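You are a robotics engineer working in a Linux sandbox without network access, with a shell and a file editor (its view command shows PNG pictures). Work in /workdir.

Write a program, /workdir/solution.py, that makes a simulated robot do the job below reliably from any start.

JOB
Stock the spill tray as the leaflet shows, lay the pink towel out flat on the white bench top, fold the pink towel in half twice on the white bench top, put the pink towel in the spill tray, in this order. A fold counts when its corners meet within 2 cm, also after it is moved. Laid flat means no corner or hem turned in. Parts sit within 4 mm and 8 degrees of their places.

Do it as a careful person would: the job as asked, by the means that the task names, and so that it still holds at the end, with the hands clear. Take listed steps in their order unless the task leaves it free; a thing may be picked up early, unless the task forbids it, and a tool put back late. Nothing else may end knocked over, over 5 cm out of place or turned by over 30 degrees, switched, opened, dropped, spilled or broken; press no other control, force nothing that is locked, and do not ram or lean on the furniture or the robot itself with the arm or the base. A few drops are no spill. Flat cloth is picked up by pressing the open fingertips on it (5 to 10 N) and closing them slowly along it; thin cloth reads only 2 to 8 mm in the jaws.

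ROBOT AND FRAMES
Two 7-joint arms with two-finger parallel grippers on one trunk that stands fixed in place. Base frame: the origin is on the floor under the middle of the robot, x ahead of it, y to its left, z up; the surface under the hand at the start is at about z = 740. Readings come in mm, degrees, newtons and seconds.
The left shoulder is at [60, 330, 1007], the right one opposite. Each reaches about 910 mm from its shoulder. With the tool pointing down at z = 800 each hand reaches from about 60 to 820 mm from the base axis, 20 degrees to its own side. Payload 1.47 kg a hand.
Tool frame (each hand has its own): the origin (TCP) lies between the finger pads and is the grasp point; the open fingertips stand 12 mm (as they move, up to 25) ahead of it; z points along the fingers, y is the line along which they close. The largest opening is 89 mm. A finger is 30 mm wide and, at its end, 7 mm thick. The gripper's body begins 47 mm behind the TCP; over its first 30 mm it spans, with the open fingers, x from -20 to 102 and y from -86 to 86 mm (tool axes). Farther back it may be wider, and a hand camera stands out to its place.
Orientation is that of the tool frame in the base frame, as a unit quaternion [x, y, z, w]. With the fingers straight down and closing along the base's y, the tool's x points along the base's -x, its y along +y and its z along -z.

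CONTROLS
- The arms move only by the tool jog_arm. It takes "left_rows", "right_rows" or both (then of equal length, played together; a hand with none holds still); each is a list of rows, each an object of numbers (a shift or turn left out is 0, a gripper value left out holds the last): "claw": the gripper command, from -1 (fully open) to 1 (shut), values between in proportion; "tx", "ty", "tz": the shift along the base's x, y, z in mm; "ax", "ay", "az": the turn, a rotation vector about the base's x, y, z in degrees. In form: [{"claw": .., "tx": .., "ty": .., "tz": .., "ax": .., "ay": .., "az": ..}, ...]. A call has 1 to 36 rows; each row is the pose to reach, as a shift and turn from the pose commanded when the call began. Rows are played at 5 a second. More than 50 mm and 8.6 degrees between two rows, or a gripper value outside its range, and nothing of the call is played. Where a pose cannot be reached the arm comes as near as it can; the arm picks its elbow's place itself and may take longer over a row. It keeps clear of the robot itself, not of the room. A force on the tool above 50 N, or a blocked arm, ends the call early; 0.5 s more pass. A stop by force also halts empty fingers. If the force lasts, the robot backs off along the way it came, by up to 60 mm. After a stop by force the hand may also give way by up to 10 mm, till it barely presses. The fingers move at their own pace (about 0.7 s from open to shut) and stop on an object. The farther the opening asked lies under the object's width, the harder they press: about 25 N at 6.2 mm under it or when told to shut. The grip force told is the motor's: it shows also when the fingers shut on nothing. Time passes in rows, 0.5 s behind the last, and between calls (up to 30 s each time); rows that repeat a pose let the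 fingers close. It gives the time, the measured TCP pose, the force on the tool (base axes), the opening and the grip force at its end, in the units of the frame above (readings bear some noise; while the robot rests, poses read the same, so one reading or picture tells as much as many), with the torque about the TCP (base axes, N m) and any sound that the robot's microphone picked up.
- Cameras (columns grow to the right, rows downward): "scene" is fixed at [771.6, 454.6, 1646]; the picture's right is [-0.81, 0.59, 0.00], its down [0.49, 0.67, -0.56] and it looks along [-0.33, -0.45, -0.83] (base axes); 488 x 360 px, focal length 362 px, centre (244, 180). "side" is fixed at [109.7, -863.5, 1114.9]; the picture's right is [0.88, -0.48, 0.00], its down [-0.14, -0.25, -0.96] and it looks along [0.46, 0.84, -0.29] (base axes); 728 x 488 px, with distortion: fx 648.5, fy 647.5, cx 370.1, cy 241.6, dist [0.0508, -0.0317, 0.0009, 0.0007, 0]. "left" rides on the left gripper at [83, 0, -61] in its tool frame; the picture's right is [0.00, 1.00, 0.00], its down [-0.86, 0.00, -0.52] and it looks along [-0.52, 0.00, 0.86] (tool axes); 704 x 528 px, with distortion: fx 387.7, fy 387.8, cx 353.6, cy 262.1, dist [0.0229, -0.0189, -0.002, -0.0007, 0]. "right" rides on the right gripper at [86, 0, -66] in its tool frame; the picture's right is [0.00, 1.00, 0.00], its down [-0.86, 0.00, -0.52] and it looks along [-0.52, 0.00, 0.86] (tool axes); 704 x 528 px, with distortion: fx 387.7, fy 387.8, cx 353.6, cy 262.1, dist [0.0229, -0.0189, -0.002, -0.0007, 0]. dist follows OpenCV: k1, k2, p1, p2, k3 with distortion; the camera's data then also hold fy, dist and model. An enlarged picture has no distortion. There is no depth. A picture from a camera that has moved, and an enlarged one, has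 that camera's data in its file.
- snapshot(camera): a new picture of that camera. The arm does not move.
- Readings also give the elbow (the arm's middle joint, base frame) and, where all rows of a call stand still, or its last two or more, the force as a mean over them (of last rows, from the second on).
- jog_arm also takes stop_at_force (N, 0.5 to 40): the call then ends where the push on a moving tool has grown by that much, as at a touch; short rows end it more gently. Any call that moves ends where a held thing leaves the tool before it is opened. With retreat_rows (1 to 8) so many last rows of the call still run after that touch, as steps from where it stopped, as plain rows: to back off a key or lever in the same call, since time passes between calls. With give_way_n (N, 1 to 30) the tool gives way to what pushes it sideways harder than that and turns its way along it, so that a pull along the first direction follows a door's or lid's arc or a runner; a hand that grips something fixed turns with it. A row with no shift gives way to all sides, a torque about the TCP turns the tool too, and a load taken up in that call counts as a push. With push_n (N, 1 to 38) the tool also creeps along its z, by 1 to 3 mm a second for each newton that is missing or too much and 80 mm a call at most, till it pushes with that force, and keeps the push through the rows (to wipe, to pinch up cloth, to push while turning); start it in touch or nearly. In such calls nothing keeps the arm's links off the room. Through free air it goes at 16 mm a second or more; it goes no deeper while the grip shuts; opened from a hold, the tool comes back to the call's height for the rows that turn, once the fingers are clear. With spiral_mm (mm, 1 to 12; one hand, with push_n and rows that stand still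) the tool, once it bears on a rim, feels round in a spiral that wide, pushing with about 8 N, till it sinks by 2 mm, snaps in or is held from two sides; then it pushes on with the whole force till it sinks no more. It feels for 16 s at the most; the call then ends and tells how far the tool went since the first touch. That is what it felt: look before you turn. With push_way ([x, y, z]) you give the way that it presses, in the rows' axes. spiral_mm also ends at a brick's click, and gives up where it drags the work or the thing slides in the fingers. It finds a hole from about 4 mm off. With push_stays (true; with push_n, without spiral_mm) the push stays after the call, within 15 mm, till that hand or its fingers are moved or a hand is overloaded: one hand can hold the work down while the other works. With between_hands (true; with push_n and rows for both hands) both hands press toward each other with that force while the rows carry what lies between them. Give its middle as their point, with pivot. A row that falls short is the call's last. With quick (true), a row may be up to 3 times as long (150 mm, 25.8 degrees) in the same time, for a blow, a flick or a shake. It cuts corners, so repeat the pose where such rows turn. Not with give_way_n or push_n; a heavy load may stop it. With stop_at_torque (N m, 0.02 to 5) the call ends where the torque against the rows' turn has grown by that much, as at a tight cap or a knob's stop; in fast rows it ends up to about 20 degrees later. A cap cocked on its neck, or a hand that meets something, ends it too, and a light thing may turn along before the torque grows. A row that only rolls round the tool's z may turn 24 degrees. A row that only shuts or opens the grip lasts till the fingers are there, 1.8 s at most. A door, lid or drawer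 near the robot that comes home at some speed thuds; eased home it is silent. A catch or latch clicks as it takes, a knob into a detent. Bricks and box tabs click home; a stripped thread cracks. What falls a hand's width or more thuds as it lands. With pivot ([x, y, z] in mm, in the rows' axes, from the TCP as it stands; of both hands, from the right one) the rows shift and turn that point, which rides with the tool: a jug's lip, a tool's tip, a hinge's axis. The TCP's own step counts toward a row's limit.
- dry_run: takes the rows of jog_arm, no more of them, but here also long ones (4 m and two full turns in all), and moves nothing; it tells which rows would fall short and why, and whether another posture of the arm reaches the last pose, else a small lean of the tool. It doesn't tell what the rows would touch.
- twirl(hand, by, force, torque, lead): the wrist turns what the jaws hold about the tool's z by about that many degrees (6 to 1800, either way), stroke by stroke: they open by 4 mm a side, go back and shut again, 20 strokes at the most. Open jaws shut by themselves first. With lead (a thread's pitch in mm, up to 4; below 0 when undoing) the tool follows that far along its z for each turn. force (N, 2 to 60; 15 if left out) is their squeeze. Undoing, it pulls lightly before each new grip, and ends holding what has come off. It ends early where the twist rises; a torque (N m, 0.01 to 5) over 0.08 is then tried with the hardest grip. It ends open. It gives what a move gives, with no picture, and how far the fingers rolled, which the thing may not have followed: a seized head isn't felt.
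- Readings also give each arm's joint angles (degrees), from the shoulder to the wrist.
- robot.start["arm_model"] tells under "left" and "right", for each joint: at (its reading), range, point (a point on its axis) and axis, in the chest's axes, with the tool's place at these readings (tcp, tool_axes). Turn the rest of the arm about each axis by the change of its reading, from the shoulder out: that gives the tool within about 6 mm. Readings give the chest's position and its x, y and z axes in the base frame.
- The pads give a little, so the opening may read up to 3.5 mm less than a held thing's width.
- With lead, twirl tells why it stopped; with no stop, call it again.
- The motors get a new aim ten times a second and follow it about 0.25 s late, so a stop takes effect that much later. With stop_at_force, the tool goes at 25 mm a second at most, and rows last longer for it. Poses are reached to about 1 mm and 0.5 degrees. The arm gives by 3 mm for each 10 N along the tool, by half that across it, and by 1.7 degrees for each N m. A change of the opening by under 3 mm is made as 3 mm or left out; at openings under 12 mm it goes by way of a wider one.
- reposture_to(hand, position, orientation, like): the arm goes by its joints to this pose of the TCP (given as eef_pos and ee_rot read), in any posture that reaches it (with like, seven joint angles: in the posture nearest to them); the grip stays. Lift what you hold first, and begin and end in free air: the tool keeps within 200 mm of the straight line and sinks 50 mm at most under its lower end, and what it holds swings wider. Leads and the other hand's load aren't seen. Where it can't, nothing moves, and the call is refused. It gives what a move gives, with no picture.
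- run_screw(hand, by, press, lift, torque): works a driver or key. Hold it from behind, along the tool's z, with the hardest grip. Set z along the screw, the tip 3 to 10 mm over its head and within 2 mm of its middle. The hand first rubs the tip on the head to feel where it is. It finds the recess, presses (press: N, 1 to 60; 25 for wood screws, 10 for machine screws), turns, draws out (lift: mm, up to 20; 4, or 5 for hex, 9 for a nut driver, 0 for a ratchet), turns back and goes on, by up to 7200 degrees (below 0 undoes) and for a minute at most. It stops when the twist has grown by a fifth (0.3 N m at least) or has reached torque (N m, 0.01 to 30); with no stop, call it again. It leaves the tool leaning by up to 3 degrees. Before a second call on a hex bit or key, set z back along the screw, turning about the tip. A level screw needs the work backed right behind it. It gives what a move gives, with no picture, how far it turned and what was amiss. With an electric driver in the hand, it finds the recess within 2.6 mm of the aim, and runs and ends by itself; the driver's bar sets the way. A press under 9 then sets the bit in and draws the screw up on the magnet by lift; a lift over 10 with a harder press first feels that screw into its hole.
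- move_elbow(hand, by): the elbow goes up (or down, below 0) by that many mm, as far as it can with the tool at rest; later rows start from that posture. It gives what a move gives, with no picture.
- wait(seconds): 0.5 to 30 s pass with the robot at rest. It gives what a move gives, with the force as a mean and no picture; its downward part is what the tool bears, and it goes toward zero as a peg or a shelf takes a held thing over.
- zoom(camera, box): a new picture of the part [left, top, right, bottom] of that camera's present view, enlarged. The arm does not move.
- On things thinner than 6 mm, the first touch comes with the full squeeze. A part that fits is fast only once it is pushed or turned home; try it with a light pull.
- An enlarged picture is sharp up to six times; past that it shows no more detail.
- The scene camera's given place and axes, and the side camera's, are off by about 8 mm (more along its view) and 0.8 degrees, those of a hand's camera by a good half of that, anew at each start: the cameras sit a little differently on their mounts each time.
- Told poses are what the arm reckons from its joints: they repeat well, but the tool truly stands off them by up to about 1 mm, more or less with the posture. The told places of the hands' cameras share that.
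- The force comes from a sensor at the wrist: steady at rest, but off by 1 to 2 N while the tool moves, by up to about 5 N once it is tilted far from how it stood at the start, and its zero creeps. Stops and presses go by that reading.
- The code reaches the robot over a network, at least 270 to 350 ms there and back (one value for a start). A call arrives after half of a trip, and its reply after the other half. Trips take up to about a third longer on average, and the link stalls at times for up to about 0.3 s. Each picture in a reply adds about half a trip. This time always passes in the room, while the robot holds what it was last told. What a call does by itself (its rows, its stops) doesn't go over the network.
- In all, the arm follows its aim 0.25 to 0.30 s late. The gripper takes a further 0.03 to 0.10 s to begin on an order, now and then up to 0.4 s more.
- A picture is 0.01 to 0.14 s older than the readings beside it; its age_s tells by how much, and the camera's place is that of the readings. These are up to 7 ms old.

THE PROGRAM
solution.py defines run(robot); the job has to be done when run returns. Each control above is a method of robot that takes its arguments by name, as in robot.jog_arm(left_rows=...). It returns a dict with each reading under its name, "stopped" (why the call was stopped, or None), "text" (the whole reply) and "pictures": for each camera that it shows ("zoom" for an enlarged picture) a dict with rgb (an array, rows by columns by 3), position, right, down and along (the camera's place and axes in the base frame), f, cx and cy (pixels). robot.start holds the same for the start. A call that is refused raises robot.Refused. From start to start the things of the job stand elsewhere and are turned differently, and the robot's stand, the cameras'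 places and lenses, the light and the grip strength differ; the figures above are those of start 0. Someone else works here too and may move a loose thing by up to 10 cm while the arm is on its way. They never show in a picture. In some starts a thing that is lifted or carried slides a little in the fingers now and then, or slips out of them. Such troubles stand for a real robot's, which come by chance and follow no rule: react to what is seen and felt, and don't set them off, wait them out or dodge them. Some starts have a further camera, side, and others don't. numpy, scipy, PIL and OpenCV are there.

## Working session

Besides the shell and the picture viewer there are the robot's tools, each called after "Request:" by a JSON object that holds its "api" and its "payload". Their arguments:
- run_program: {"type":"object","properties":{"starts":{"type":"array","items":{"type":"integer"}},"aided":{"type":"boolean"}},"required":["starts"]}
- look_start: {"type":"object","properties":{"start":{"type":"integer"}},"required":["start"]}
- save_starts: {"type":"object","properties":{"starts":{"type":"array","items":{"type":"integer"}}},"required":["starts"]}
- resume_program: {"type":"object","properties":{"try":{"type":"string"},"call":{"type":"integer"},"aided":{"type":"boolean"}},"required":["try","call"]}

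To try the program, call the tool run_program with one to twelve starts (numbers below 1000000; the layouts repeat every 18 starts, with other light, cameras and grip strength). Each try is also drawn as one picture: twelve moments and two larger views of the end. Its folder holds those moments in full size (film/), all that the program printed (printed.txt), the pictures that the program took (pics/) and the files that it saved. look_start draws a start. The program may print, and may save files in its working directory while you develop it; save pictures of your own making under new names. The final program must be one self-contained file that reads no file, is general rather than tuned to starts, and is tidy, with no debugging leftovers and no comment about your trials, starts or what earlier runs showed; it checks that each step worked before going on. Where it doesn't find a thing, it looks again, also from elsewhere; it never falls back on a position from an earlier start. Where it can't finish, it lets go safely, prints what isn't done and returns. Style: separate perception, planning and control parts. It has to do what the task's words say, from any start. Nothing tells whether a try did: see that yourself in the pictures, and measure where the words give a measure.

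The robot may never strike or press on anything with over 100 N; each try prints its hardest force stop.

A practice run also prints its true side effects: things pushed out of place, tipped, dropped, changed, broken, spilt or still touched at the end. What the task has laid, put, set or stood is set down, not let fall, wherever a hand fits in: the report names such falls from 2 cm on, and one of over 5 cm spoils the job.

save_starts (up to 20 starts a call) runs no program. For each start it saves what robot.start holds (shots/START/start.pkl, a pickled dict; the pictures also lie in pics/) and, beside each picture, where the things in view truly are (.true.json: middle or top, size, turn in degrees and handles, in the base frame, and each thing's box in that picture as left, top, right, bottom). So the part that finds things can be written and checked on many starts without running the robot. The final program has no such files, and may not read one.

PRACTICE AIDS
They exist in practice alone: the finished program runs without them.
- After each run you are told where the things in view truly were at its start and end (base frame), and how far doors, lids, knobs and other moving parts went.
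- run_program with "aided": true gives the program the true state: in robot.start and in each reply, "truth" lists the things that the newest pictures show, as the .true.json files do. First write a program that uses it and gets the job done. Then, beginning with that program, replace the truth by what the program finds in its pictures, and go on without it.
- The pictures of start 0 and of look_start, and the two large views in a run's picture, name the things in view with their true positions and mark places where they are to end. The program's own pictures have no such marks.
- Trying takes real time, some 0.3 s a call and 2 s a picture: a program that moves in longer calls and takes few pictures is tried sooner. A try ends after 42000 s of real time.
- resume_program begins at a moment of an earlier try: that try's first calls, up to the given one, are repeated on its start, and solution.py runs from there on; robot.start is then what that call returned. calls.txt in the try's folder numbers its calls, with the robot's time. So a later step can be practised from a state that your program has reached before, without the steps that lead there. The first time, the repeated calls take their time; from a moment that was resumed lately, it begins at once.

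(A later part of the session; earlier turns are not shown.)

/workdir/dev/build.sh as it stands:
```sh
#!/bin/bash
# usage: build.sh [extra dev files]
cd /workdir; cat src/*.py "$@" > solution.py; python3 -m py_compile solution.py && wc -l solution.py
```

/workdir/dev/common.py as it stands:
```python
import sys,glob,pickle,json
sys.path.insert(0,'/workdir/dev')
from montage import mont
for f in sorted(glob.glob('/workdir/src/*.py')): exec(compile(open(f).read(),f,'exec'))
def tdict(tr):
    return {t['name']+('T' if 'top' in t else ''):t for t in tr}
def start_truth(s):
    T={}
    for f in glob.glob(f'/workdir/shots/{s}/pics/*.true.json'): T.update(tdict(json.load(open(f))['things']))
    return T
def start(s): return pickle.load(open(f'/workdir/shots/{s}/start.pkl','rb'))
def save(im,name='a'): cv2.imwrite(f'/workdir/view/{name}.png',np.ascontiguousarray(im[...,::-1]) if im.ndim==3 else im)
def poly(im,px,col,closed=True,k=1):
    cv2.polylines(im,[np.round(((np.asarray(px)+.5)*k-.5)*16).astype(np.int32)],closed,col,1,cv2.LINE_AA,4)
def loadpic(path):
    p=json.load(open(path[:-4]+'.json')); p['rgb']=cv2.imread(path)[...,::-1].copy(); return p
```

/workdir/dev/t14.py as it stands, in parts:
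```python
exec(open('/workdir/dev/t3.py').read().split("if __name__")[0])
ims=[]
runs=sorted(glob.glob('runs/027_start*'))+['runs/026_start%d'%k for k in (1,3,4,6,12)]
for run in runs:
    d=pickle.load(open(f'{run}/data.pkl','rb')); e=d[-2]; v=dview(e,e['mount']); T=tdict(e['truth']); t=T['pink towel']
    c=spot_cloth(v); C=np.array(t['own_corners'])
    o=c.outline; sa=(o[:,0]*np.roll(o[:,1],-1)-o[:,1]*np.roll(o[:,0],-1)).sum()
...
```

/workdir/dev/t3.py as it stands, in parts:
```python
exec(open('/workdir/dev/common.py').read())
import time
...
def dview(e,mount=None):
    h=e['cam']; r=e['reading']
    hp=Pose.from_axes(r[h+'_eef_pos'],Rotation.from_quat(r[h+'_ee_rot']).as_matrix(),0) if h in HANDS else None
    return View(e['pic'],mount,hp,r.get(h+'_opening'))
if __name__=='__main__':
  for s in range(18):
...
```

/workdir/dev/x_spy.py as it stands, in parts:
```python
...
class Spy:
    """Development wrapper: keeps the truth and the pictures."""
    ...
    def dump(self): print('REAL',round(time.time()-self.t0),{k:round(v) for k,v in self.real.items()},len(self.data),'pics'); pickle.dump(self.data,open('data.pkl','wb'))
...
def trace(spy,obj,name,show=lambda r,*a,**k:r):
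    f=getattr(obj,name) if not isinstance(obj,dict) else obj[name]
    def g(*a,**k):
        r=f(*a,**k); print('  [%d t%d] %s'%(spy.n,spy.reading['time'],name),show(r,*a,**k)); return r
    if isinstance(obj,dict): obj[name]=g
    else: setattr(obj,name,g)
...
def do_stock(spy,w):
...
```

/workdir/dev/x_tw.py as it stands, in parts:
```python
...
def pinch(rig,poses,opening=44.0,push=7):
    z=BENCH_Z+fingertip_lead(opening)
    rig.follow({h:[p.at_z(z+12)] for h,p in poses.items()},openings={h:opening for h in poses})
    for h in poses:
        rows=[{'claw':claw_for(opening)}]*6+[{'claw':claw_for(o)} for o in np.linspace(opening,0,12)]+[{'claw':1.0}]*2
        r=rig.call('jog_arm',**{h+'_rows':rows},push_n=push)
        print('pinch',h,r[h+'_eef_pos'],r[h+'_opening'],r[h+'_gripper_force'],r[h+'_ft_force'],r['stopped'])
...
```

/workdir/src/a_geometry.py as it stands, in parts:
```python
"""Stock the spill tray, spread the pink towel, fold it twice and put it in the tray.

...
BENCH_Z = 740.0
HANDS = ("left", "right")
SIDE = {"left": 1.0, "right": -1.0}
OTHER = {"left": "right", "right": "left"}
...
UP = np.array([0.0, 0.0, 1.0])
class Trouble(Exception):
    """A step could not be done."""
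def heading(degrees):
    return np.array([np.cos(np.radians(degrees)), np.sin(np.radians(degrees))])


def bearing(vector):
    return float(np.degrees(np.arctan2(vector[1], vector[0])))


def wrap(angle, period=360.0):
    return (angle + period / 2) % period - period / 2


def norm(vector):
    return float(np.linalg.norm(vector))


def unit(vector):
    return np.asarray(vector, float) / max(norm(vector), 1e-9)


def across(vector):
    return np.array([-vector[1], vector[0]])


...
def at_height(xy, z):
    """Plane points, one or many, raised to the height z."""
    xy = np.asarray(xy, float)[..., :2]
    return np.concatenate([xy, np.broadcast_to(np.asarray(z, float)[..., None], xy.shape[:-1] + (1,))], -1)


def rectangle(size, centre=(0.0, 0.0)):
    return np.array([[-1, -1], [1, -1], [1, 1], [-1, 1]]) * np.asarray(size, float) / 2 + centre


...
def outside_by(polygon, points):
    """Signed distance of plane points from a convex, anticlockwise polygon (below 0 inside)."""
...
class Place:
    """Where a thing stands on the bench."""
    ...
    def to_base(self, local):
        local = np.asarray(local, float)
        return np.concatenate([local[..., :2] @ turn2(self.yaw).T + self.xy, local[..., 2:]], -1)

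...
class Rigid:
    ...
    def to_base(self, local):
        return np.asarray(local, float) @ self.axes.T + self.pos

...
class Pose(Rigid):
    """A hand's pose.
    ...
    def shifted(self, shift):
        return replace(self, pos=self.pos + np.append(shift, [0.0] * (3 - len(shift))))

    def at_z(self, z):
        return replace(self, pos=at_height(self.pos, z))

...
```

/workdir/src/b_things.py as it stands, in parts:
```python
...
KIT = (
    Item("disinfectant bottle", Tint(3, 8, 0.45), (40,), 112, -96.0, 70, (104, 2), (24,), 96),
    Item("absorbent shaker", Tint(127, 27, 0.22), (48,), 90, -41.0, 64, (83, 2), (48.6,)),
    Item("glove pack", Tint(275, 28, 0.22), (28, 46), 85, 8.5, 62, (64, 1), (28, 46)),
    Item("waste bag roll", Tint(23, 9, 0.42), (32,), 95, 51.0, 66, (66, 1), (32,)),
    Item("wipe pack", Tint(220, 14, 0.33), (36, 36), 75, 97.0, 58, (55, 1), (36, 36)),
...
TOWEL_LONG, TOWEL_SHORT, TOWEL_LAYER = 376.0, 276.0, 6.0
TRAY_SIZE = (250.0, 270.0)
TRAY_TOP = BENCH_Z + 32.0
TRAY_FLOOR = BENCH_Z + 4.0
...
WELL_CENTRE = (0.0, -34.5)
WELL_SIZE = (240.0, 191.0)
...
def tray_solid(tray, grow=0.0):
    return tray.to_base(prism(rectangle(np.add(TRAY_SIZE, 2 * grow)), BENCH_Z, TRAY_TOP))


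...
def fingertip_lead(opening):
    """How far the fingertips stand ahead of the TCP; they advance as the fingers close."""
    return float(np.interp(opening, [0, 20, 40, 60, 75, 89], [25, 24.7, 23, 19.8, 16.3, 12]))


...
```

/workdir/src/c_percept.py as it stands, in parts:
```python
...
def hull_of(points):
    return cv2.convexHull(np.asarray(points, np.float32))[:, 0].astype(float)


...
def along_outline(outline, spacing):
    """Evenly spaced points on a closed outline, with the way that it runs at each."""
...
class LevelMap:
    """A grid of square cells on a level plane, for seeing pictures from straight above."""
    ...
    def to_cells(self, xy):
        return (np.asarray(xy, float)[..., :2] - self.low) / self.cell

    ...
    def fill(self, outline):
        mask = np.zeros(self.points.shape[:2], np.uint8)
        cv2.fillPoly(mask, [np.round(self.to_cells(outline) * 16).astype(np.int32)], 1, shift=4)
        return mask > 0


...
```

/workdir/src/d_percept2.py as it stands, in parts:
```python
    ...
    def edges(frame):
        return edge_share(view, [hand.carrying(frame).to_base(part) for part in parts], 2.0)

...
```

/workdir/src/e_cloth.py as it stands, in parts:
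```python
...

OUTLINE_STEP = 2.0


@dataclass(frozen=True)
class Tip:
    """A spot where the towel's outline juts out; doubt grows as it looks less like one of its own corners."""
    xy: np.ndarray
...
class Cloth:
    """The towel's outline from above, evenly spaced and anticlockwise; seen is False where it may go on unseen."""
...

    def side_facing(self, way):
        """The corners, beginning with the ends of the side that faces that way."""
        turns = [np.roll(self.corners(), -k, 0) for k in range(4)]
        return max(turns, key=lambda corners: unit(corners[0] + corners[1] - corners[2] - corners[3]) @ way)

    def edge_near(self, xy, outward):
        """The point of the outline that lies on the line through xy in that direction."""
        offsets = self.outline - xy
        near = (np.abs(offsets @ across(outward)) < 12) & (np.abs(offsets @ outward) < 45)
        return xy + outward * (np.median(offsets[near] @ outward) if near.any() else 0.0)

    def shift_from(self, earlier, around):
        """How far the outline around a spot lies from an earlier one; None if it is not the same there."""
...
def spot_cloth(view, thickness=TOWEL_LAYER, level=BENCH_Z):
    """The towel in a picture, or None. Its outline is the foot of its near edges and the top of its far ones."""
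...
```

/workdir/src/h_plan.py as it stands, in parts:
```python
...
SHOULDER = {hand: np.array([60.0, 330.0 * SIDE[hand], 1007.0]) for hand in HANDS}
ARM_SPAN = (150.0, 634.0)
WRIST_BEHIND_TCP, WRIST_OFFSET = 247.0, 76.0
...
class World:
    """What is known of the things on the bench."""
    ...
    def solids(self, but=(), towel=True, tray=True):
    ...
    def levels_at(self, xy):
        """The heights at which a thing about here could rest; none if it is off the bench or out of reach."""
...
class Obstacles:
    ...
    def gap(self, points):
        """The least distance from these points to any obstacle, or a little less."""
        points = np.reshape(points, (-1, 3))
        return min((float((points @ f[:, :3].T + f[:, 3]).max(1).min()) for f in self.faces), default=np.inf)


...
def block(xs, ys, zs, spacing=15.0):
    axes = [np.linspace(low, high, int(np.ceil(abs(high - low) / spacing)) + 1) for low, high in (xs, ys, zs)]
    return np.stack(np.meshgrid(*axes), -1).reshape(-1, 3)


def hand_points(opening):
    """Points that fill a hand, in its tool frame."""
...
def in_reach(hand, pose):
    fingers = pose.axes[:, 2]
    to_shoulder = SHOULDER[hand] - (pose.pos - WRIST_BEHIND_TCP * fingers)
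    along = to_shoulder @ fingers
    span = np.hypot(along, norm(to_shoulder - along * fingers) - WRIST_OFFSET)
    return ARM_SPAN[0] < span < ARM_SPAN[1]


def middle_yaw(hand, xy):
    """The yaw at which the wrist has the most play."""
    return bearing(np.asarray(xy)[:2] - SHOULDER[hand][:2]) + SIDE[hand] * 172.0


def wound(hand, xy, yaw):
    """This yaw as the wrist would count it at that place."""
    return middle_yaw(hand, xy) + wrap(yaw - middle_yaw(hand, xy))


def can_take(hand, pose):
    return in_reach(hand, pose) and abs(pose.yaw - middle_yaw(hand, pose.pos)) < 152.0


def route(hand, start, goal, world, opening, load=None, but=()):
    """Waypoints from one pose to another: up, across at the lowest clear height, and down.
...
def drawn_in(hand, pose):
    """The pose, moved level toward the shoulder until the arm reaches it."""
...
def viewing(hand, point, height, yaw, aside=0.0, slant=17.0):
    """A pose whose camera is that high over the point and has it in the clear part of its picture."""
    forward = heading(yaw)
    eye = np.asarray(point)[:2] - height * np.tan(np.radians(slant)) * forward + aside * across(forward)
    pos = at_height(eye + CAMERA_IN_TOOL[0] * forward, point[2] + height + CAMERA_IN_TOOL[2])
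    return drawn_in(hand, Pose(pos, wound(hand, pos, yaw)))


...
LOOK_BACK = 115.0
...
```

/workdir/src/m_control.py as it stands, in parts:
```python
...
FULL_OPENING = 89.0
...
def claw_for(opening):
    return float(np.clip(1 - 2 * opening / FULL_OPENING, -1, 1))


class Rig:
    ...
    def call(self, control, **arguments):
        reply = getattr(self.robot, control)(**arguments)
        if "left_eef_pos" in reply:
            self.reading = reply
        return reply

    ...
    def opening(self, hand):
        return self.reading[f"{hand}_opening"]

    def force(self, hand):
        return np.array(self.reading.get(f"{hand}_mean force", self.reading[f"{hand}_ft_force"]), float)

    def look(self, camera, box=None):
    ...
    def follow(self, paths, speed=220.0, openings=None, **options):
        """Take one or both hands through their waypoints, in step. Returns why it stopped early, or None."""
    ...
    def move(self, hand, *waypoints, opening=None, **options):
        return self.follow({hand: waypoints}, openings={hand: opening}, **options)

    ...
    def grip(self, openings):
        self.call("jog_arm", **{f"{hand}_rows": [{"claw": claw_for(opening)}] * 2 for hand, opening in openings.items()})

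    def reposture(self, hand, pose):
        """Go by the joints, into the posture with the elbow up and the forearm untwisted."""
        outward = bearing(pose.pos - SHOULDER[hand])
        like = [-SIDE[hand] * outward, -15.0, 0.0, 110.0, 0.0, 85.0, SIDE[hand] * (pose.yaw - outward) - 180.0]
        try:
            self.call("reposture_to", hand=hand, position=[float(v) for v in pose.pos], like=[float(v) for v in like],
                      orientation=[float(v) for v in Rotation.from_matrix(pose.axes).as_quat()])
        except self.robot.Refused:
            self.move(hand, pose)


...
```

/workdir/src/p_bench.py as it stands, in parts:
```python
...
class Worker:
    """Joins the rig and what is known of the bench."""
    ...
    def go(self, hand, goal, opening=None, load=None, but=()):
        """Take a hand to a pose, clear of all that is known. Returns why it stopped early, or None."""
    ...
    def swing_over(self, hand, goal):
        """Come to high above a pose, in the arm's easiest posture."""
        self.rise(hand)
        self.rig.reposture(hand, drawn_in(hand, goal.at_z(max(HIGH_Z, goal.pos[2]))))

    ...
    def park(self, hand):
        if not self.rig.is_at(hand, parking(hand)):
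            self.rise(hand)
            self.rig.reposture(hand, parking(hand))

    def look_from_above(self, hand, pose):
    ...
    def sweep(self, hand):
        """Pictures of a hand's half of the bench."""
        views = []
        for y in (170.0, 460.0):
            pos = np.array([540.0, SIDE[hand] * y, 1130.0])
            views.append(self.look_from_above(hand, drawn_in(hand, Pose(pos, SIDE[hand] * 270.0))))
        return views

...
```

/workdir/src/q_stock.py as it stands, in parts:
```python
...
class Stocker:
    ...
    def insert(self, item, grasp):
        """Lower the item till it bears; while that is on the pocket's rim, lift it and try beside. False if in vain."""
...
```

```bash
cd /workdir && grep -h pinch runs/023_start0/log.txt runs/017_start0/log.txt runs/016_start0/log.txt | cut -c1-120; cat > src/i_cloth_plan.py <<'EOF'


# ======================================================================================
# Planning: room for handling the towel
# ======================================================================================

HANG_Z = 1160.0
LAY_Z = 772.0
ARMS_APART = 160.0


@dataclass(frozen=True)
class Pinch:
    """How cloth is taken: from which opening, with what push, on how many layers, and the least it then reads."""
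    opening: float
    push: float
    layers: int
    least: float

    @property
    def z(self):
        return BENCH_Z + fingertip_lead(0) + (self.layers - 0.5) * TOWEL_LAYER


def pinch_poses(hand, xy, way, pinch):
    """The poses at xy that close across this way, the one that winds the wrist less first."""
    middle = middle_yaw(hand, xy)
    yaws = sorted((wound(hand, xy, bearing(way) + turn) for turn in (0, 180)), key=lambda yaw: abs(yaw - middle))
    return [pose for pose in (Pose(at_height(xy, pinch.z), yaw) for yaw in yaws) if can_take(hand, pose)]


def leaning_out(hand, pose):
    """The pose, its fingers leant away from the shoulder if the arm needs that to reach it."""
    outward = unit((pose.pos - SHOULDER[hand])[:2])
    leant = (replace(pose, lean=pose.lean + angle * outward) for angle in np.arange(0.0, 31.0, 3.0))
    return next((option for option in leant if in_reach(hand, option.shifted(10 * outward))), pose)


def reach_at(z):
    """How far from its shoulder, seen from above, a hand reaches with its fingers down."""
    return np.sqrt(ARM_SPAN[1] ** 2 - (z + WRIST_BEHIND_TCP - SHOULDER["left"][2]) ** 2) + WRIST_OFFSET


class Room:
    """The space that the towel and the hands have on the bench."""

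    def __init__(self, world):
        self.world = world
        self.obstacles = Obstacles(world.solids(towel=False))
        self.grid = LevelMap((-200, -1100), (1300, 1100), 5.0)
        bench = self.grid.fill(rectangle((520, 1000), (world.front_x + 260, -20)))
        tall = np.any([self.grid.fill(hull_of(s[:, :2])) for s in world.solids(towel=False, tray=False)], 0)
        taken = ~bench | tall | self.grid.fill(world.tray.to_base(rectangle(TRAY_SIZE)))
        self.to_anything, self.to_tall = (ndimage.distance_transform_edt(~mask) * self.grid.cell
                                          for mask in (taken, tall))

    def distance(self, distances, points):
        cells = np.clip(np.round(self.grid.to_cells(points)).astype(int), 0, np.array(distances.shape[::-1]) - 1)
        return distances[cells[..., 1], cells[..., 0]]

    def fits(self, paths, opening):
        """Whether the hands can go these ways in step, clear of the things on the bench and of each other."""
        if not all(can_take(hand, pose) for hand, path in paths.items() for pose in path):
            return False
        points = hand_points(opening)
        for poses in zip(*paths.values()):
            bodies = [pose.to_base(points) for pose in poses]
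            arms = [np.linspace(SHOULDER[hand][:2], pose.pos[:2], 20) for hand, pose in zip(paths, poses)]
            if self.obstacles.gap(bodies) < 8 or len(poses) == 2 and (
                    least_distance(*arms) < ARMS_APART or least_distance(*bodies) < 25):
                return False
        return True

    def fits_pinch(self, poses, pinch):
        return self.fits({hand: [pose, pose.shifted(LOOK_BACK * UP)] for hand, pose in poses.items()}, FULL_OPENING)

    @property
    def hanging_spot(self):
        """Where the right hand holds the towel up: well over the bench, and left of the tray."""
        return np.array([min(self.world.front_x + 190, 470.0),
                         max(tray_solid(self.world.tray)[:, 1].max() + 60, -30.0)])


def least_distance(first, second):
    return cKDTree(first).query(second)[0].min()


# ======================================================================================
# Planning: spreading the towel
# ======================================================================================

TIP_PINCH = Pinch(44.0, 7.0, 1, 2.2)
TOP_PINCH = Pinch(30.0, 6.0, 1, 2.2)
TIP_INSET = 18.0
TAUT_SHORTFALL = 48.0


@dataclass(frozen=True)
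class Line:
    """Two hands side by side: their middle, the bearing from the right one to the left one, and their distance."""
    middle: np.ndarray
    way: float
    span: float

    def spot(self, hand):
        return self.middle + at_height(SIDE[hand] * self.span / 2 * heading(self.way), 0.0)

    def toward(self, other, share):
        return Line(*(a + share * (b - a) for a, b in
                      ((self.middle, other.middle), (self.way, other.way), (self.span, other.span))))


@dataclass(frozen=True)
class Hold:
    """The towel held by two tips. side is 1 where its body lies to the left of the line, else -1; the yaws,
    counted from the line's bearing, point each hand along its corner's diagonal."""
    pinches: dict
    line: Line
    side: float
    yaws: dict

    def paths(self, lines):
        return {hand: [leaning_out(hand, Pose(line.spot(hand), line.way + self.yaws[hand])) for line in lines]
                for hand in HANDS}

    def lifting(self, room):
        """The lines from the pinches up to where the towel hangs free."""
        span = min(self.line.span, 330.0) - 14
        low = Line(self.line.middle + 70 * UP, self.line.way, span)
        high = replace(low, middle=low.middle + 170 * UP)
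        return [low] + [high.toward(hanging(room, span), share) for share in np.linspace(0, 1, 7)]


def hanging(room, span):
    return Line(at_height(room.hanging_spot + [0, span / 2], HANG_Z), 90.0, span)


def pair_cost(first, second):
    """How unlikely two tips are to be the ends of one side, a long one for choice."""
    distance = norm(first.xy - second.xy)
    misfit = min(abs(distance - TOWEL_LONG + 6), abs(distance - TOWEL_SHORT + 6) + 12)
    return first.doubt + second.doubt + min(misfit / 12, 2.5)


def holds_on(room, cloth, tips):
    """The ways in which the hands can take these tips, one each, and hang the towel up."""
    spots = {hand: tip.xy + TIP_INSET * tip.inward for hand, tip in tips.items()}
    between = spots["left"] - spots["right"]
    line = Line(at_height((spots["left"] + spots["right"]) / 2, TIP_PINCH.z), 90 + wrap(bearing(between) - 90),
                norm(between))
    side = 1.0 if (cloth.middle - line.middle[:2]) @ across(between) > 0 else -1.0
    diagonals = {"right": 45 * side, "left": 180 - 45 * side}
    for poses in itertools.product(*(pinch_poses(hand, spots[hand], tips[hand].inward, TIP_PINCH) for hand in HANDS)):
        pinches = dict(zip(HANDS, poses))
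        hold = Hold(pinches, line, side, {
            hand: pose.yaw - line.way + wrap(line.way + diagonals[hand] - bearing(tips[hand].inward))
            for hand, pose in pinches.items()})
        lines = hold.lifting(room) + [hanging(room, 420.0)]
        if room.fits_pinch(pinches, TIP_PINCH) and room.fits(hold.paths(lines), 10.0):
            yield hold


def choose_hold(room, cloth, shunned):
    """The best hold for spreading the towel, or None; tips near the shunned spots count as worse."""
    tips = [replace(tip, doubt=tip.doubt + 1.5 * sum(norm(tip.xy - spot) < 50 for spot in shunned))
            for tip in cloth.tips()]
    pairs = sorted(itertools.permutations(tips, 2), key=lambda pair: pair_cost(*pair) + (
        abs(wrap(bearing(pair[0].xy - pair[1].xy) - 90)) / 120) ** 2)
    return next((hold for pair in pairs for hold in holds_on(room, cloth, dict(zip(HANDS, pair)))), None)


def laying(room, hold, span):
    """The lines that take the hanging towel to where its lower edge lands, and those that draw it out from there."""
    by_long_side = span > (TOWEL_LONG + TOWEL_SHORT) / 2 - TAUT_SHORTFALL
    length = TOWEL_SHORT if by_long_side else TOWEL_LONG
    start_z = LAY_Z + length + 5
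    middles = LevelMap((room.world.front_x + 100, -60), (700, 380), 12.0).points.reshape(-1, 2)
    best_place = np.array([min(room.world.front_x + 190, 490.0), 150.0])
    options = []
    for way, drag in itertools.product(np.arange(15.0, 166.0, 7.5), (50, 25, 0, -60, -150)):
        along, behind = heading(way), hold.side * across(heading(way))
        ends = middles - (length / 2 - 13) * behind
        starts = ends + (length + drag) * behind
        swept = along_outline(rectangle((span + 50, length + max(drag, 0) + 30), (0, (length + max(drag, 0)) / 2)),
                              25.0)[0] @ [along, behind]
        good = room.distance(room.to_anything, ends[:, None] + swept).min(1) > 8
        costs = (np.linalg.norm(middles - best_place, axis=1) / 20 + (50 - drag) / 8
                 + abs(wrap(way - (90 if by_long_side else 0), 180)) / 6)
        for hand in HANDS:
            aside = SIDE[hand] * span / 2 * along
            good &= np.linalg.norm(starts + aside - SHOULDER[hand][:2], axis=1) < reach_at(start_z) + 70
            for corners in (ends + aside, ends + aside + (length - 26) * behind):
                costs += np.maximum(np.linalg.norm(corners - SHOULDER[hand][:2], axis=1) - reach_at(LAY_Z) + 35, 0) / 3
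                costs += np.maximum(120 - room.distance(room.to_tall, corners), 0) / 3
        options += [(costs[k], way, starts[k], ends[k]) for k in np.flatnonzero(good)[np.argsort(costs[good])[:12]]]
    for _, way, start, end in sorted(options, key=lambda option: option[0]):
        over, down = Line(at_height(start, start_z), way, span), Line(at_height(end, LAY_Z), way, span)
        high = replace(over, middle=at_height(start, min(start_z + 40, HANG_Z)))
        there = [hanging(room, span).toward(high, share) for share in np.linspace(0.2, 1, 5)] + [over]
        low = Line(at_height(end + 25 * unit(start - end), LAY_Z + 12), way, span)
        drawing = [over.toward(low, share) for share in (0.25, 0.5, 0.75, 1.0)] + [down]
        if room.fits(hold.paths(there + drawing), TIP_PINCH.opening):
            return there, drawing
    return [hanging(room, span)], [replace(hanging(room, span), middle=at_height(hanging(room, span).middle, 830.0))]


def trailing(room, hand, pose):
    """One hand's way to lift the towel clear by one spot, and to draw it out to the left on the bench."""
    start = room.hanging_spot + [0, 15]
    poses = [pose.shifted(100 * UP), pose.at_z(HANG_Z), replace(pose, pos=at_height(start, HANG_Z + 70))]
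    poses += [replace(pose, pos=at_height(start + [0, y], z)) for y, z in ((10, HANG_Z + 30), (220, 980), (430, 790))]
    return [drawn_in(hand, leaning_out(hand, replace(p, lean=np.zeros(2)))) for p in poses]


# ======================================================================================
# Planning: folding the towel and putting it in the tray
# ======================================================================================

@dataclass(frozen=True)
class Fold:
    """How an edge is taken over: pinched so far inside it, along an arc so high, to so far short of the other edge,
    where the fingers lean back at a height, open so far, and leave onward by so much."""
    pinch: Pinch
    inset: float
    arc: float
    short: float
    lean: float
    end_z: float
    release: float
    onward: float


FIRST_FOLD = Fold(Pinch(40.0, 7.0, 1, 2.2), 14.0, 90.0, 35.0, 15.0, 780.0, 26.0, 25.0)
SECOND_FOLD = Fold(Pinch(50.0, 7.0, 2, 7.0), 1.0, 125.0, 62.0, 40.0, 792.0, 30.0, 40.0)
PILE_PINCH = Pinch(76.0, 9.0, 4, 14.0)
LAYER_CREEP = 8.0


def fold_paths(room, cloth, fold, lanes, way, fingers_across):
    """The hands' ways for a fold, or None. Each lane runs that way from one edge to the other."""
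    ends = [(cloth.edge_near(start, -way) + fold.inset * way, cloth.edge_near(end, way) - fold.short * way)
            for start, end in lanes]
    for hands in itertools.permutations(HANDS, len(lanes)):
        for poses in itertools.product(*(pinch_poses(hand, start, fingers_across, fold.pinch)
                                         for hand, (start, _) in zip(hands, ends))):
            paths = {}
            for hand, pose, (_, end) in zip(hands, poses, ends):
                goal = Pose(at_height(end, fold.end_z), pose.yaw, -fold.lean * way)
                paths[hand] = [pose.toward(goal, (1 - np.cos(t)) / 2).shifted(fold.arc * np.sin(t) * UP)
                               for t in np.linspace(0, np.pi, 15)]
            leaving = {hand: path + [path[-1].shifted([*(fold.onward * way), 40])] for hand, path in paths.items()}
            if room.fits_pinch(dict(zip(hands, poses)), fold.pinch) and room.fits(leaving, fold.release):
                return paths
    return None


def toward_right_hand(cloth):
    """The direction along the towel's length in which its end lies nearer to the right shoulder."""
    corners = cloth.corners()
    along = unit(corners[1] + corners[2] - corners[0] - corners[3])
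    return along * np.sign(along @ (SHOULDER["right"][:2] - cloth.middle))


def first_fold(room, cloth):
    """Both hands take a long edge onto the other. The upper layer is laid a little toward the end that will lie
    still in the second fold, in which it creeps the other way. Returns the paths and their way, or None."""
    creep = LAYER_CREEP * toward_right_hand(cloth)
    for first in ([1, 0], [-1, 0]):
        inward = across(creep) * np.sign(across(creep) @ first)
        corners = cloth.side_facing(inward)
        way, along = unit(corners[2] + corners[3] - corners[0] - corners[1]), unit(corners[1] - corners[0])
        lanes = [(corners[0] + 18 * along, corners[3] + 18 * along + creep),
                 (corners[1] - 18 * along, corners[2] - 18 * along + creep)]
        paths = fold_paths(room, cloth, FIRST_FOLD, lanes, way, along)
        if paths:
            return paths, way
    return None


def second_fold(room, cloth, loose_way):
    """One hand takes the far end onto the end nearer to the right hand, holding it nearer to the loose edges."""
    corners = cloth.side_facing(loose_way)
    way = toward_right_hand(cloth)
    start, end = sorted(corners[:2], key=lambda corner: corner @ way)
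    way = unit(end - start)
    inward = across(way) * np.sign(across(way) @ -loose_way)
    paths = fold_paths(room, cloth, SECOND_FOLD, [(start + 58 * inward, end + 58 * inward)], way, way)
    return paths and (paths, way)


PILE_INSET = 26.0
PILE_LIFT = ((0, 30), (-60, 140), (-150, 200))
PILE_LAY = ((-160, 200), (-155, 168), (-115, 135), (-62, 85), (-22, 35), (0, 8))


def into_tray(room, cloth, loose_way):
    """The right hand's pinch on the folded towel's loose end, its way up, and its way down into the well; or None."""
    tray = room.world.tray
    corners = cloth.side_facing(loose_way)
    way = unit(corners[0] + corners[1] - corners[2] - corners[3])
    spot = cloth.edge_near((corners[0] + corners[1]) / 2, way) - PILE_INSET * way
    options = []
    for pose, end in itertools.product(pinch_poses("right", spot, way, PILE_PINCH), (1.0, -1.0)):
        onward = end * heading(tray.yaw)
        xy = tray.to_base(np.array(WELL_CENTRE)) + (WELL_SIZE[0] / 2 - PILE_INSET - 18) * onward
        goal = Pose(at_height(xy, pose.pos[2] + TRAY_FLOOR - BENCH_Z),
                    wound("right", xy, pose.yaw + bearing(onward) - bearing(way)))
        up = [leaning_out("right", pose.shifted([*(along * way), z])) for along, z in PILE_LIFT]
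        down = [leaning_out("right", goal.shifted([*(along * onward), z])) for along, z in PILE_LAY]
        if room.fits_pinch({"right": pose}, PILE_PINCH) and room.fits({"right": up + down}, PILE_PINCH.opening):
            options.append((abs(goal.yaw - pose.yaw) + abs(pose.yaw - middle_yaw("right", spot)) / 3, pose, up, down))
    return min(options, key=lambda option: option[0])[1:] if options else None
EOF
```

```text
pinch left [500.8, 298.7, 778.6] 18.5 24.8 [0.5, -0.8, 9.1] None
pinch left [514.8, -59.3, 770.8] 9.9 22.8 [1.6, 0.2, 6.3] None
pinch right [323.5, -32.6, 767.8] 4.4 25.0 [1.6, 0.1, 7.2] None
pinch left [319.8, 297.4, 767.7] 5.9 10.2 [-0.1, 0.4, 7.4] None
pinch left [515.8, -43.9, 771.0] 6.4 13.4 [0.3, 0.8, 7.0] None
```

```bash
cd /workdir && python3 - <<'EOF'
import sys; sys.path.insert(0,'/workdir/dev'); from ed import *
sub('src/i_cloth_plan.py','return BENCH_Z + fingertip_lead(0) + (self.layers - 0.5) * TOWEL_LAYER','return BENCH_Z + fingertip_lead(0) + 0.55 * self.layers * TOWEL_LAYER')
sub('src/i_cloth_plan.py','''    tips = [replace(tip, doubt=tip.doubt + 1.5 * sum(norm(tip.xy - spot) < 50 for spot in shunned))
            for tip in cloth.tips()]
''','''    tips = [tip for tip in ranked_tips(cloth, shunned) if room.distance(room.to_anything, tip.xy + 10 * tip.inward) > 0]
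''')
sub('src/i_cloth_plan.py','''def choose_hold(room, cloth, shunned):
    """The best hold for spreading the towel, or None; tips near the shunned spots count as worse."""
''','''def ranked_tips(cloth, shunned):
    """The towel's tips, likeliest corner first; those near the shunned spots count as less likely."""
    tips = [replace(tip, doubt=tip.doubt + 1.5 * sum(norm(tip.xy - spot) < 50 for spot in shunned))
            for tip in cloth.tips()]
    return sorted(tips, key=lambda tip: tip.doubt)


def choose_hold(room, cloth, shunned):
    """The best two-handed hold for spreading the towel, or None."""
''')
sub('src/i_cloth_plan.py','''def trailing(room, hand, pose):''','''def choose_spot(room, cloth, shunned, pinch, inset):
    """A hand and its pose for taking the towel at one spot, so far inside a tip or else anywhere; or None."""
    spots = [(tip.xy + inset * tip.inward, tip.inward) for tip in ranked_tips(cloth, shunned)]
    spots += [(cloth.middle + share * (xy - cloth.middle), unit(cloth.middle - xy))
              for share in (0.7, 0.4, 0.1) for xy in cloth.outline[::25]]
    for (xy, way), hand in itertools.product(spots, HANDS):
        on_rack = TRAY_TOP - BENCH_Z if room.world.levels_at(xy)[-1:] == [TRAY_TOP] else 0.0
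        for pose in pinch_poses(hand, xy, way, pinch):
            if xy[0] > room.world.front_x + 12 and room.fits_pinch({hand: pose.shifted(on_rack * UP)}, pinch):
                return hand, pose.shifted(on_rack * UP)
    return None


def trailing(room, hand, pose):''')
sub('src/i_cloth_plan.py','''        return self.fits({hand: [pose, pose.shifted(LOOK_BACK * UP)] for hand, pose in poses.items()}, FULL_OPENING)
''','''        return (self.fits({hand: [pose] for hand, pose in poses.items()}, pinch.opening)
                and self.fits({hand: [pose.shifted(LOOK_BACK * UP)] for hand, pose in poses.items()}, FULL_OPENING))
''')
sub('src/e_cloth.py','''    def side_facing(self, way):''','''    def misfit(self, size):
        """By how much it differs from a rectangle of this size: in its sides, its straightness and its diagonals."""
        corners = self.corners()
        sides = np.linalg.norm(np.roll(corners, -1, 0) - corners, axis=1)
        return (np.abs(sides - np.tile(size, 2)).max(), np.abs(outside_by(corners, self.outline)).max(),
                abs(norm(corners[0] - corners[2]) - norm(corners[1] - corners[3])))

    def has_folds(self, count):
        """Whether it has the shape of the towel lying flat, or folded in half so many times."""
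        size, slack = TOWEL_SHAPES[count]
        return bool(np.all(np.less(self.misfit(size), slack)))

    def side_facing(self, way):''')
sub('src/e_cloth.py','''OUTLINE_STEP = 2.0
''','''OUTLINE_STEP = 2.0
# Size and allowed misfit of the towel when flat, folded once and folded twice.
TOWEL_SHAPES = (((TOWEL_LONG, TOWEL_SHORT), (12.0, 9.0, 22.0)),
                ((TOWEL_LONG + 3, TOWEL_SHORT / 2 + 3), (18.0, 14.0, 26.0)),
                ((TOWEL_LONG / 2 + 4, TOWEL_SHORT / 2 + 4), (22.0, 16.0, 26.0)))
''')
EOF
cat > src/r_towel.py <<'EOF'


# ======================================================================================
# The job: the towel
# ======================================================================================

EMPTY_READING = 2.0
TAUT_FORCE = 0.7


class Mishap(Exception):
    """The towel was not as expected, or was missed or lost."""


class TowelHands:
    """Looking at the towel, and taking, moving and letting go of it."""

    def __init__(self, worker):
        self.worker, self.rig, self.world = worker, worker.rig, worker.world

    def observe(self, folds=0, level=BENCH_Z):
        """The whole towel, seen from above."""
        for attempt in range(8):
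            if self.world.towel is None:
                self.search()
            box = cv2.boxPoints(cv2.minAreaRect(self.world.towel.astype(np.float32)))
            middle = at_height(box.mean(0), level)
            hand = "left" if middle[1] > -110 else "right"
            easy = middle_yaw(hand, middle)
            yaw = easy + wrap(bearing(min(box[1] - box[0], box[2] - box[1], key=norm)) - easy, 180)
            pose = viewing(hand, middle, 430 + 25 * (attempt // 2), yaw + 30 * (attempt // 3), slant=24)
            cloth = spot_cloth(self.worker.look_from_above(hand, pose), 2 ** folds * TOWEL_LAYER, level)
            self.world.towel = cloth and hull_of(cloth.outline)
            if cloth and cloth.is_whole and (norm(cloth.middle - middle[:2]) < 70 or attempt > 1):
                return cloth
        raise Trouble("the towel could not be seen as a whole")

    def search(self):
        for hand in HANDS:
            cloths = [cloth for cloth in map(spot_cloth, self.worker.sweep(hand)) if cloth and cloth.cover > 0.12]
            if cloths:
                self.world.towel = hull_of(max(cloths, key=lambda cloth: cloth.cover).outline)
                return
        raise Trouble("the towel was not found")

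    def holding(self):
        return [hand for hand in HANDS if EMPTY_READING < self.rig.opening(hand) < 24]

    def approach(self, poses):
        """Bring these hands over their poses, open; the other one stays out of the way."""
        for hand in HANDS:
            if hand not in poses:
                self.worker.park(hand)
        for hand, pose in poses.items():
            self.worker.swing_over(hand, pose)
        if self.rig.follow({hand: [pose.shifted(LOOK_BACK * UP)] for hand, pose in poses.items()},
                           openings=dict.fromkeys(poses, FULL_OPENING)):
            raise Mishap

    def take(self, cloth, poses, pinch):
        """Pinch the towel, if it still lies as it was seen. Returns how far from there each hand found it."""
        self.approach(poses)
        shifts = {}
        for hand, pose in poses.items():
            near = spot_cloth(self.rig.look(hand), pinch.layers * TOWEL_LAYER)
            shifts[hand] = near and near.shift_from(cloth, pose.pos[:2])
            if shifts[hand] is None:
                raise Mishap
        self.pinch({hand: pose.shifted(shifts[hand]) for hand, pose in poses.items()}, pinch)
        return shifts

    def pinch(self, poses, pinch):
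        """Press the open fingertips on the cloth and close them slowly along it."""
        openings = [pinch.opening] * 10 + list(np.arange(pinch.opening - 4, 11.9, -4)) + [0.0] * 4
        self.rig.follow({hand: [pose.shifted((20 + 2 * pinch.layers) * UP)] for hand, pose in poses.items()},
                        speed=150, openings=dict.fromkeys(poses, pinch.opening))
        self.rig.press(poses, openings, pinch.push)
        if any(self.rig.opening(hand) < pinch.least for hand in poses):
            self.release(poses, pinch.opening)
            raise Mishap

    def carry(self, paths, speed=120.0):
        if self.rig.follow(paths, speed) or any(self.rig.opening(hand) < EMPTY_READING for hand in paths):
            raise Mishap

    def release(self, hands, opening, onward=(0.0, 0.0)):
        """Open the fingers slowly, and lift them off the towel."""
        self.rig.call("jog_arm", **{f"{hand}_rows": [{"claw": claw_for(step)} for step in np.linspace(
            min(self.rig.opening(hand) + 10, opening), opening, 5)] for hand in hands})
        self.rig.follow({hand: [drawn_in(hand, self.rig.pose(hand).shifted([*onward, z])) for z in (40, 110)]
                         for hand in hands}, speed=100)

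    def stretch(self, room, hold, span):
        """Draw the hands apart till the hanging towel is taut between them. Returns their distance."""
        def pull():
            return (self.rig.force("right")[1] - self.rig.force("left")[1]) / 2

        slack = pull()
        while pull() - slack < TAUT_FORCE and span < 440:
            span += 9.0
            self.carry(hold.paths([hanging(room, span)] * 3))
        return span - max(pull() - slack - 1.0, 0.0) / 0.35

    def trail(self, room, hand):
        """Hang the towel from one hand and draw it out on the bench; the other hand lets go."""
        self.rig.grip({OTHER[hand]: FULL_OPENING})
        self.worker.park(OTHER[hand])
        path = trailing(room, hand, self.rig.pose(hand))
        self.world.towel = hull_of([pose.pos[:2] + aside for pose in path[-3:] for aside in ([-60, 0], [60, 0])])
        for pose in path:
            if self.rig.opening(hand) > EMPTY_READING:
                self.rig.move(hand, pose, speed=130)
        self.release([hand], TIP_PINCH.opening)


class Folder:
    """Takes the towel through its steps, going back to spreading it whenever its shape is not as it should be."""

    def __init__(self, worker):
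        self.worker, self.rig, self.world = worker, worker.rig, worker.world
        self.hands = TowelHands(worker)
        self.folds = None
        self.loose_way = None
        self.shunned = []
        self.covers = []

    def finish(self):
        for _ in range(30):
            cloth = self.hands.observe(self.folds or 0)
            if self.folds is None or not cloth.has_folds(self.folds):
                self.folds = 0 if cloth.has_folds(0) else None
            room = Room(self.world)
            try:
                if self.folds == 2:
                    if self.put_in_tray(room, cloth):
                        return
                elif self.folds is None or not self.fold(room, cloth):
                    self.spread(room, cloth)
            except Mishap:
                self.recover(room)
        raise Trouble("the towel would not lie as it should")

    def recover(self, room):
        holding = self.hands.holding()
        if holding:
            self.hands.trail(room, holding[0])

    def spread(self, room, cloth):
        """Hang the towel taut between two tips and draw it out; where that gets nowhere, shake it out by one spot."""
        stuck = len(self.covers) > 1 and cloth.cover < 0.75 and cloth.cover < max(self.covers[-2:]) + 0.03
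        hold = None if stuck else choose_hold(room, cloth, self.shunned)
        self.covers.append(cloth.cover)
        if hold is None:
            return self.shake_out(room, cloth, stuck)
        self.shunned = [pose.pos[:2] for pose in hold.pinches.values()]
        self.hands.take(cloth, hold.pinches, TIP_PINCH)
        lines = hold.lifting(room)
        self.hands.carry(hold.paths(lines), 150)
        there, drawing = laying(room, hold, self.hands.stretch(room, hold, lines[-1].span))
        self.hands.carry(hold.paths(there), 100)
        self.world.towel = hull_of([line.spot(hand)[:2] for line in (there[-1], drawing[-1]) for hand in HANDS])
        self.hands.carry(hold.paths(drawing))
        self.shunned = [self.rig.pose(hand).pos[:2] for hand in HANDS]
        self.hands.release(HANDS, TIP_PINCH.opening)

    def shake_out(self, room, cloth, top_only):
        pinch, inset = (TOP_PINCH, 50.0) if top_only else (TIP_PINCH, TIP_INSET)
        choice = choose_spot(room, cloth, self.shunned, pinch, inset)
        if choice is None:
            raise Trouble("no hand can get at the towel")
        hand, pose = choice
        self.shunned = [pose.pos[:2]]
        self.hands.approach({hand: pose})
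        self.hands.pinch({hand: pose}, pinch)
        self.covers = []
        self.hands.trail(room, hand)

    def fold(self, room, cloth):
        """Make the next fold. False if the towel does not lie where that can be done."""
        fold = (FIRST_FOLD, SECOND_FOLD)[self.folds]
        plan = second_fold(room, cloth, self.loose_way) if self.folds else first_fold(room, cloth)
        if plan is None:
            return False
        paths, way = plan
        shifts = self.hands.take(cloth, {hand: path[0] for hand, path in paths.items()}, fold.pinch)
        self.hands.carry({hand: [pose.shifted(shifts[hand]) for pose in path[1:]] for hand, path in paths.items()})
        self.hands.release(paths, fold.release, fold.onward * way)
        self.folds, self.loose_way = self.folds + 1, way
        self.covers = []
        return True

    def put_in_tray(self, room, cloth):
        """Lift the folded towel by its loose end and lay it in the tray's well. True if it is seen to lie there."""
        plan = into_tray(room, cloth, self.loose_way)
        if plan is None:
            raise Trouble("the folded towel cannot be brought to the tray")
        pose, up, down = plan
        shift = self.hands.take(cloth, {"right": pose}, PILE_PINCH)["right"]
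        self.hands.carry({"right": [waypoint.shifted(shift) for waypoint in up]})
        self.world.towel = None
        load = block((-45, 45), (-75, 75), (0, 175), 25.0)
        self.hands.carry({"right": route("right", self.rig.pose("right"), down[0], self.world, 30.0, load)}, 110)
        self.hands.carry({"right": down[1:]}, 100)
        self.hands.release(["right"], PILE_PINCH.opening)
        well = self.world.tray.to_base(rectangle(WELL_SIZE, WELL_CENTRE))
        self.world.towel = well
        cloth = self.hands.observe(2, TRAY_FLOOR)
        return True
EOF
python3 - <<'EOF'
import sys; sys.path.insert(0,'/workdir/dev'); from ed import *
sub('/workdir/src/m_control.py','''    def reposture(self, hand, pose):''','''    def press(self, hands, openings, push):
        """Keep these hands pushing along their fingers while they go through the openings."""
        self.call("jog_arm", push_n=push, **{f"{hand}_rows": [{"claw": claw_for(opening)} for opening in openings]
                                             for hand in hands})

    def reposture(self, hand, pose):''')
EOF
cat > dev/x_towel.py <<'EOF'
def corners(spy): return np.array(spy.T['pink towel']['own_corners']) if 'pink towel' in spy.T else np.zeros((4,3))
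def tinfo(spy):
    t=spy.T.get('pink towel')
    if not t: return ''
    c=corners(spy); d=np.linalg.norm(c[:,None,:2]-c[None,:,:2],axis=2)
    return 'open %.2f top %d z%s d01,12,23,30,02,13 %s'%(t['lies_open'],t['top_z'],(c[:,2]-743).astype(int).tolist(),[int(d[a,b]) for a,b in((0,1),(1,2),(2,3),(3,0),(0,2),(1,3))])
def which(spy,xy):
    d=np.linalg.norm(corners(spy)[:,:2]-xy[:2],axis=1); return '%d@%d'%(d.argmin(),d.min())
def trace_towel(spy,w,f):
    H=f.hands; G=f.finish.__func__.__globals__
    def obs(r,folds=0,*a):
        c=r.corners(); sides=np.linalg.norm(np.roll(c,-1,0)-c,axis=1)
        return 'f%d cover %.2f mid %s ang %d sides %s mis %s | %s'%(folds,r.cover,r.middle.astype(int),wrap(bearing(c[1]-c[0])-90,180),sides.round().astype(int),np.array(r.misfit(TOWEL_SHAPES[folds][0])).round().astype(int),tinfo(spy))
    trace(spy,H,'observe',obs)
    g=H.take
    def take(cloth,poses,pinch):
        tags={h:which(spy,p.pos) for h,p in poses.items()}
        try: r=g(cloth,poses,pinch)
        except Mishap: print('  [%d] take FAILED'%spy.n,tags,{h:w.rig.pose(h).pos.round() for h in poses}); raise
        print('  [%d] take'%spy.n,tags,{h[0]:(r[h].astype(int).tolist(),w.rig.opening(h)) for h in poses}); return r
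    H.take=take
    p0=w.rig.press
    def press(hands,*a):
        p0(hands,*a)
        if min(w.rig.opening(h) for h in hands)<3 or len(hands)==1: print('  [%d] press'%spy.n,{h[0]:(w.rig.opening(h),w.rig.pose(h).pos[2],w.rig.force(h)[2]) for h in hands})
    w.rig.press=press
    trace(spy,G,'laying',lambda r,room,hold,span:('span',round(span),'side',hold.side,'way',r[0][-1].way,'drag',round(norm((r[0][-1].middle-r[1][-1].middle)[:2])),'end',r[1][-1].middle[:2].round()))
    trace(spy,f,'shake_out',lambda r,*a:a[-1]); trace(spy,f,'recover',lambda r,*a:'')
    c0=H.carry
    def carry(paths,*a):
        try: c0(paths,*a)
        except Mishap: print('  [%d] carry LOST'%spy.n,{h[0]:(w.rig.opening(h),w.rig.pose(h).pos.round(),p[-1].pos.round()) for h,p in paths.items()}); raise
    H.carry=carry
def do_towel(spy,w):
    f=Folder(w); trace_towel(spy,w,f)
    f.finish(); print('DONE',spy.n,tinfo(spy))
EOF
cat > dev/x_all.py <<'EOF'
def run(robot):
    import sys; sys.stdout=open('log.txt','w',buffering=1)
    spy=Spy(robot); w=Worker(spy); spy.rig=w.rig
    try:
        do_stock(spy,w); print('TOWEL from',spy.n); do_towel(spy,w)
        for h in HANDS: w.park(h)
    except Exception: traceback.print_exc(file=sys.stdout)
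    spy.dump()
EOF
cat > dev/t15.py <<'EOF'
exec(open('/workdir/dev/t3.py').read().split("if __name__")[0])
import re,time
def world_of(run):
    st=eval(re.search(r'STATE (.*)',open(run+'/log.txt').read()).group(1))
    return World(Place(np.array(st[0][:2]),st[0][2]),Place(np.array(st[1][:2]),st[1][2]),st[2],None,{},list(KIT))
def rect_cloth(m,size,yaw):
    o=along_outline(Place(np.array(m,float),yaw).to_base(rectangle(size)),2.0)[0]; return Cloth(o,np.ones(len(o),bool))
if __name__=='__main__':
  for run in sorted(glob.glob('runs/027_start*'))+['runs/026_start%d'%k for k in (1,3,4,6,12)]:
    d=pickle.load(open(f'{run}/data.pkl','rb')); e=d[-2]; v=dview(e,e['mount']); C=np.array(tdict(e['truth'])['pink towel']['own_corners'])
    W=world_of(run); c=spot_cloth(v); t0=time.time(); room=Room(W); h=choose_hold(room,c,[])
    wh=lambda p:'%d@%d'%(np.linalg.norm(C[:,:2]-p[:2],axis=1).argmin(),np.linalg.norm(C[:,:2]-p[:2],axis=1).min())
    out=[run[-7:],W.front_x,h and ([wh(p.pos) for p in h.pinches.values()],round(h.line.span),round(h.line.way),h.side),'%.1fs'%(time.time()-t0)]
    if h:
      for side in (1,-1):
        hh=replace(h,side=side,yaws={'left':180-45*side-(0 if side>0 else 0)-90*0+(0 if side>0 else -180),'right':45*side-360+(0 if side>0 else 180)}) if side!=h.side else h
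        for span in (226,326):
            a,b=laying(room,hh,span); out.append((side,span,a[-1].way,round(norm((a[-1].middle-b[-1].middle)[:2])),b[-1].middle[:2].round().astype(int).tolist()))
      m=b[-1].middle[:2]+hh.side*across(heading(b[-1].way))*125
      p1=first_fold(room,rect_cloth(m,(376,276),b[-1].way))
      out.append(p1 is not None)
      if p1:
          m=m+p1[1]*69; c2=rect_cloth(m,(376,140),b[-1].way); p2=second_fold(room,c2,p1[1]); out.append(p2 and list(p2[0]))
          if p2: out.append(into_tray(room,rect_cloth(m+94*p2[1],(190,140),b[-1].way),p2[1]) is not None)
    print(*out,'%.1fs'%(time.time()-t0))
EOF
python3 dev/t15.py
```

```text
start10 320.0 None 0.2s 0.2s
start11 218.0 None 0.2s 0.2s
start13 220.0 (['3@21', '1@17'], 256, 110, 1.0) 0.0s (1, 226, np.float64(75.0), 426, [681, 99]) (1, 326, np.float64(90.0), 326, [565, 156]) (-1, 226, np.float64(60.0), 376, [300, 268]) (-1, 326, np.float64(90.0), 326, [291, 156]) True ['left'] True 2.2s
start14 270.0 None 0.1s 0.1s
start15 320.0 None 0.2s 0.2s
start16 216.0 (['3@17', '2@18'], 247, 81, -1.0) 0.0s (1, 226, np.float64(60.0), 376, [624, 44]) (1, 326, np.float64(90.0), 326, [561, 156]) (-1, 226, np.float64(75.0), 401, [267, 189]) (-1, 326, np.float64(90.0), 326, [287, 156]) True ['left'] True 2.0s
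start17 220.0 None 0.2s 0.2s
_start2 218.0 None 0.2s 0.2s
_start5 318.0 None 0.4s 0.4s
_start7 318.0 None 0.3s 0.3s
_start8 318.0 (['3@19', '2@16'], 239, 70, -1.0) 0.0s (1, 226, np.float64(52.5), 316, [713, 97]) (1, 326, np.float64(90.0), 301, [639, 144]) (-1, 226, np.float64(90.0), 316, [339, 24]) (-1, 326, np.float64(90.0), 326, [365, 144]) True ['left'] True 1.0s
_start9 320.0 None 0.3s 0.3s
_start1 268.0 None 0.2s 0.2s
_start3 216.0 (['3@17', '2@17'], 245, 74, -1.0) 0.0s (1, 226, np.float64(67.5), 401, [658, 113]) (1, 326, np.float64(90.0), 326, [561, 156]) (-1, 226, np.float64(75.0), 401, [267, 189]) (-1, 326, np.float64(90.0), 326, [287, 156]) True ['left'] True 2.1s
_start4 216.0 (['3@17', '2@18'], 253, 75, -1.0) 0.0s (1, 226, np.float64(60.0), 316, [624, 152]) (1, 326, np.float64(90.0), 276, [513, 144]) (-1, 226, np.float64(67.5), 316, [286, 319]) (-1, 326, np.float64(82.5), 326, [276, 172]) True ['left'] True 1.6s
_start6 218.0 None 0.2s 0.2s
start12 220.0 None 0.3s 0.3sTraceback (most recent call last):
  File "<stdin>", line 2, in <module>
  File "/workdir/dev/ed.py", line 2, in sub
    path='/workdir/'+path; s=open(path).read(); assert s.count(old)==1,(path,old[:60],s.count(old)); open(path,'w').write(s.replace(old,new))
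                             ~~~~^^^^^^
FileNotFoundError: [Errno 2] No such file or directory: '/workdir//workdir/src/m_control.py'
```

```bash
cd /workdir && python3 - <<'EOF'
import sys; sys.path.insert(0,'/workdir/dev'); from ed import *
sub('src/m_control.py','''    def reposture(self, hand, pose):''','''    def press(self, hands, openings, push):
        """Keep these hands pushing along their fingers while they go through the openings."""
        self.call("jog_arm", push_n=push, **{f"{hand}_rows": [{"claw": claw_for(opening)} for opening in openings]
                                             for hand in hands})

    def reposture(self, hand, pose):''')
EOF
cat > dev/res.sh <<'EOF'
#!/bin/bash
# res.sh run "python lines to run with spy,w,rig,f"  -> builds a program that resumes with that run's known state
cd /workdir
{ echo "STATE=$(grep -h '^STATE' runs/$1/log.txt | head -1 | cut -c7-)"
cat <<'PY'
def run(robot):
    import sys; sys.stdout=open('log.txt','w',buffering=1)
    spy=Spy(robot); w=Worker(spy); spy.rig=rig=w.rig; print('STATE',STATE)
    w.world=World(Place(np.array(STATE[0][:2]),STATE[0][2]),Place(np.array(STATE[1][:2]),STATE[1][2]),STATE[2],None,{},list(KIT))
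    rig.mounts.update({'left':np.array(STATE[3][0]),'right':np.array(STATE[3][1])})
    w.world.towel=rectangle((200,300),(STATE[2]+200,100))
    f=Folder(w); trace_towel(spy,w,f)
    try:
PY
echo "${2:-f.finish()}" | sed 's/^/        /'
cat <<'PY'
        print('DONE',spy.n,tinfo(spy))
    except Exception: traceback.print_exc(file=sys.stdout)
    spy.dump()
PY
} > dev/x_res.py
dev/build.sh dev/x_spy.py dev/x_towel.py dev/x_res.py
EOF
chmod +x dev/res.sh; dev/res.sh 027_start17
```

```text
2304 solution.py
```

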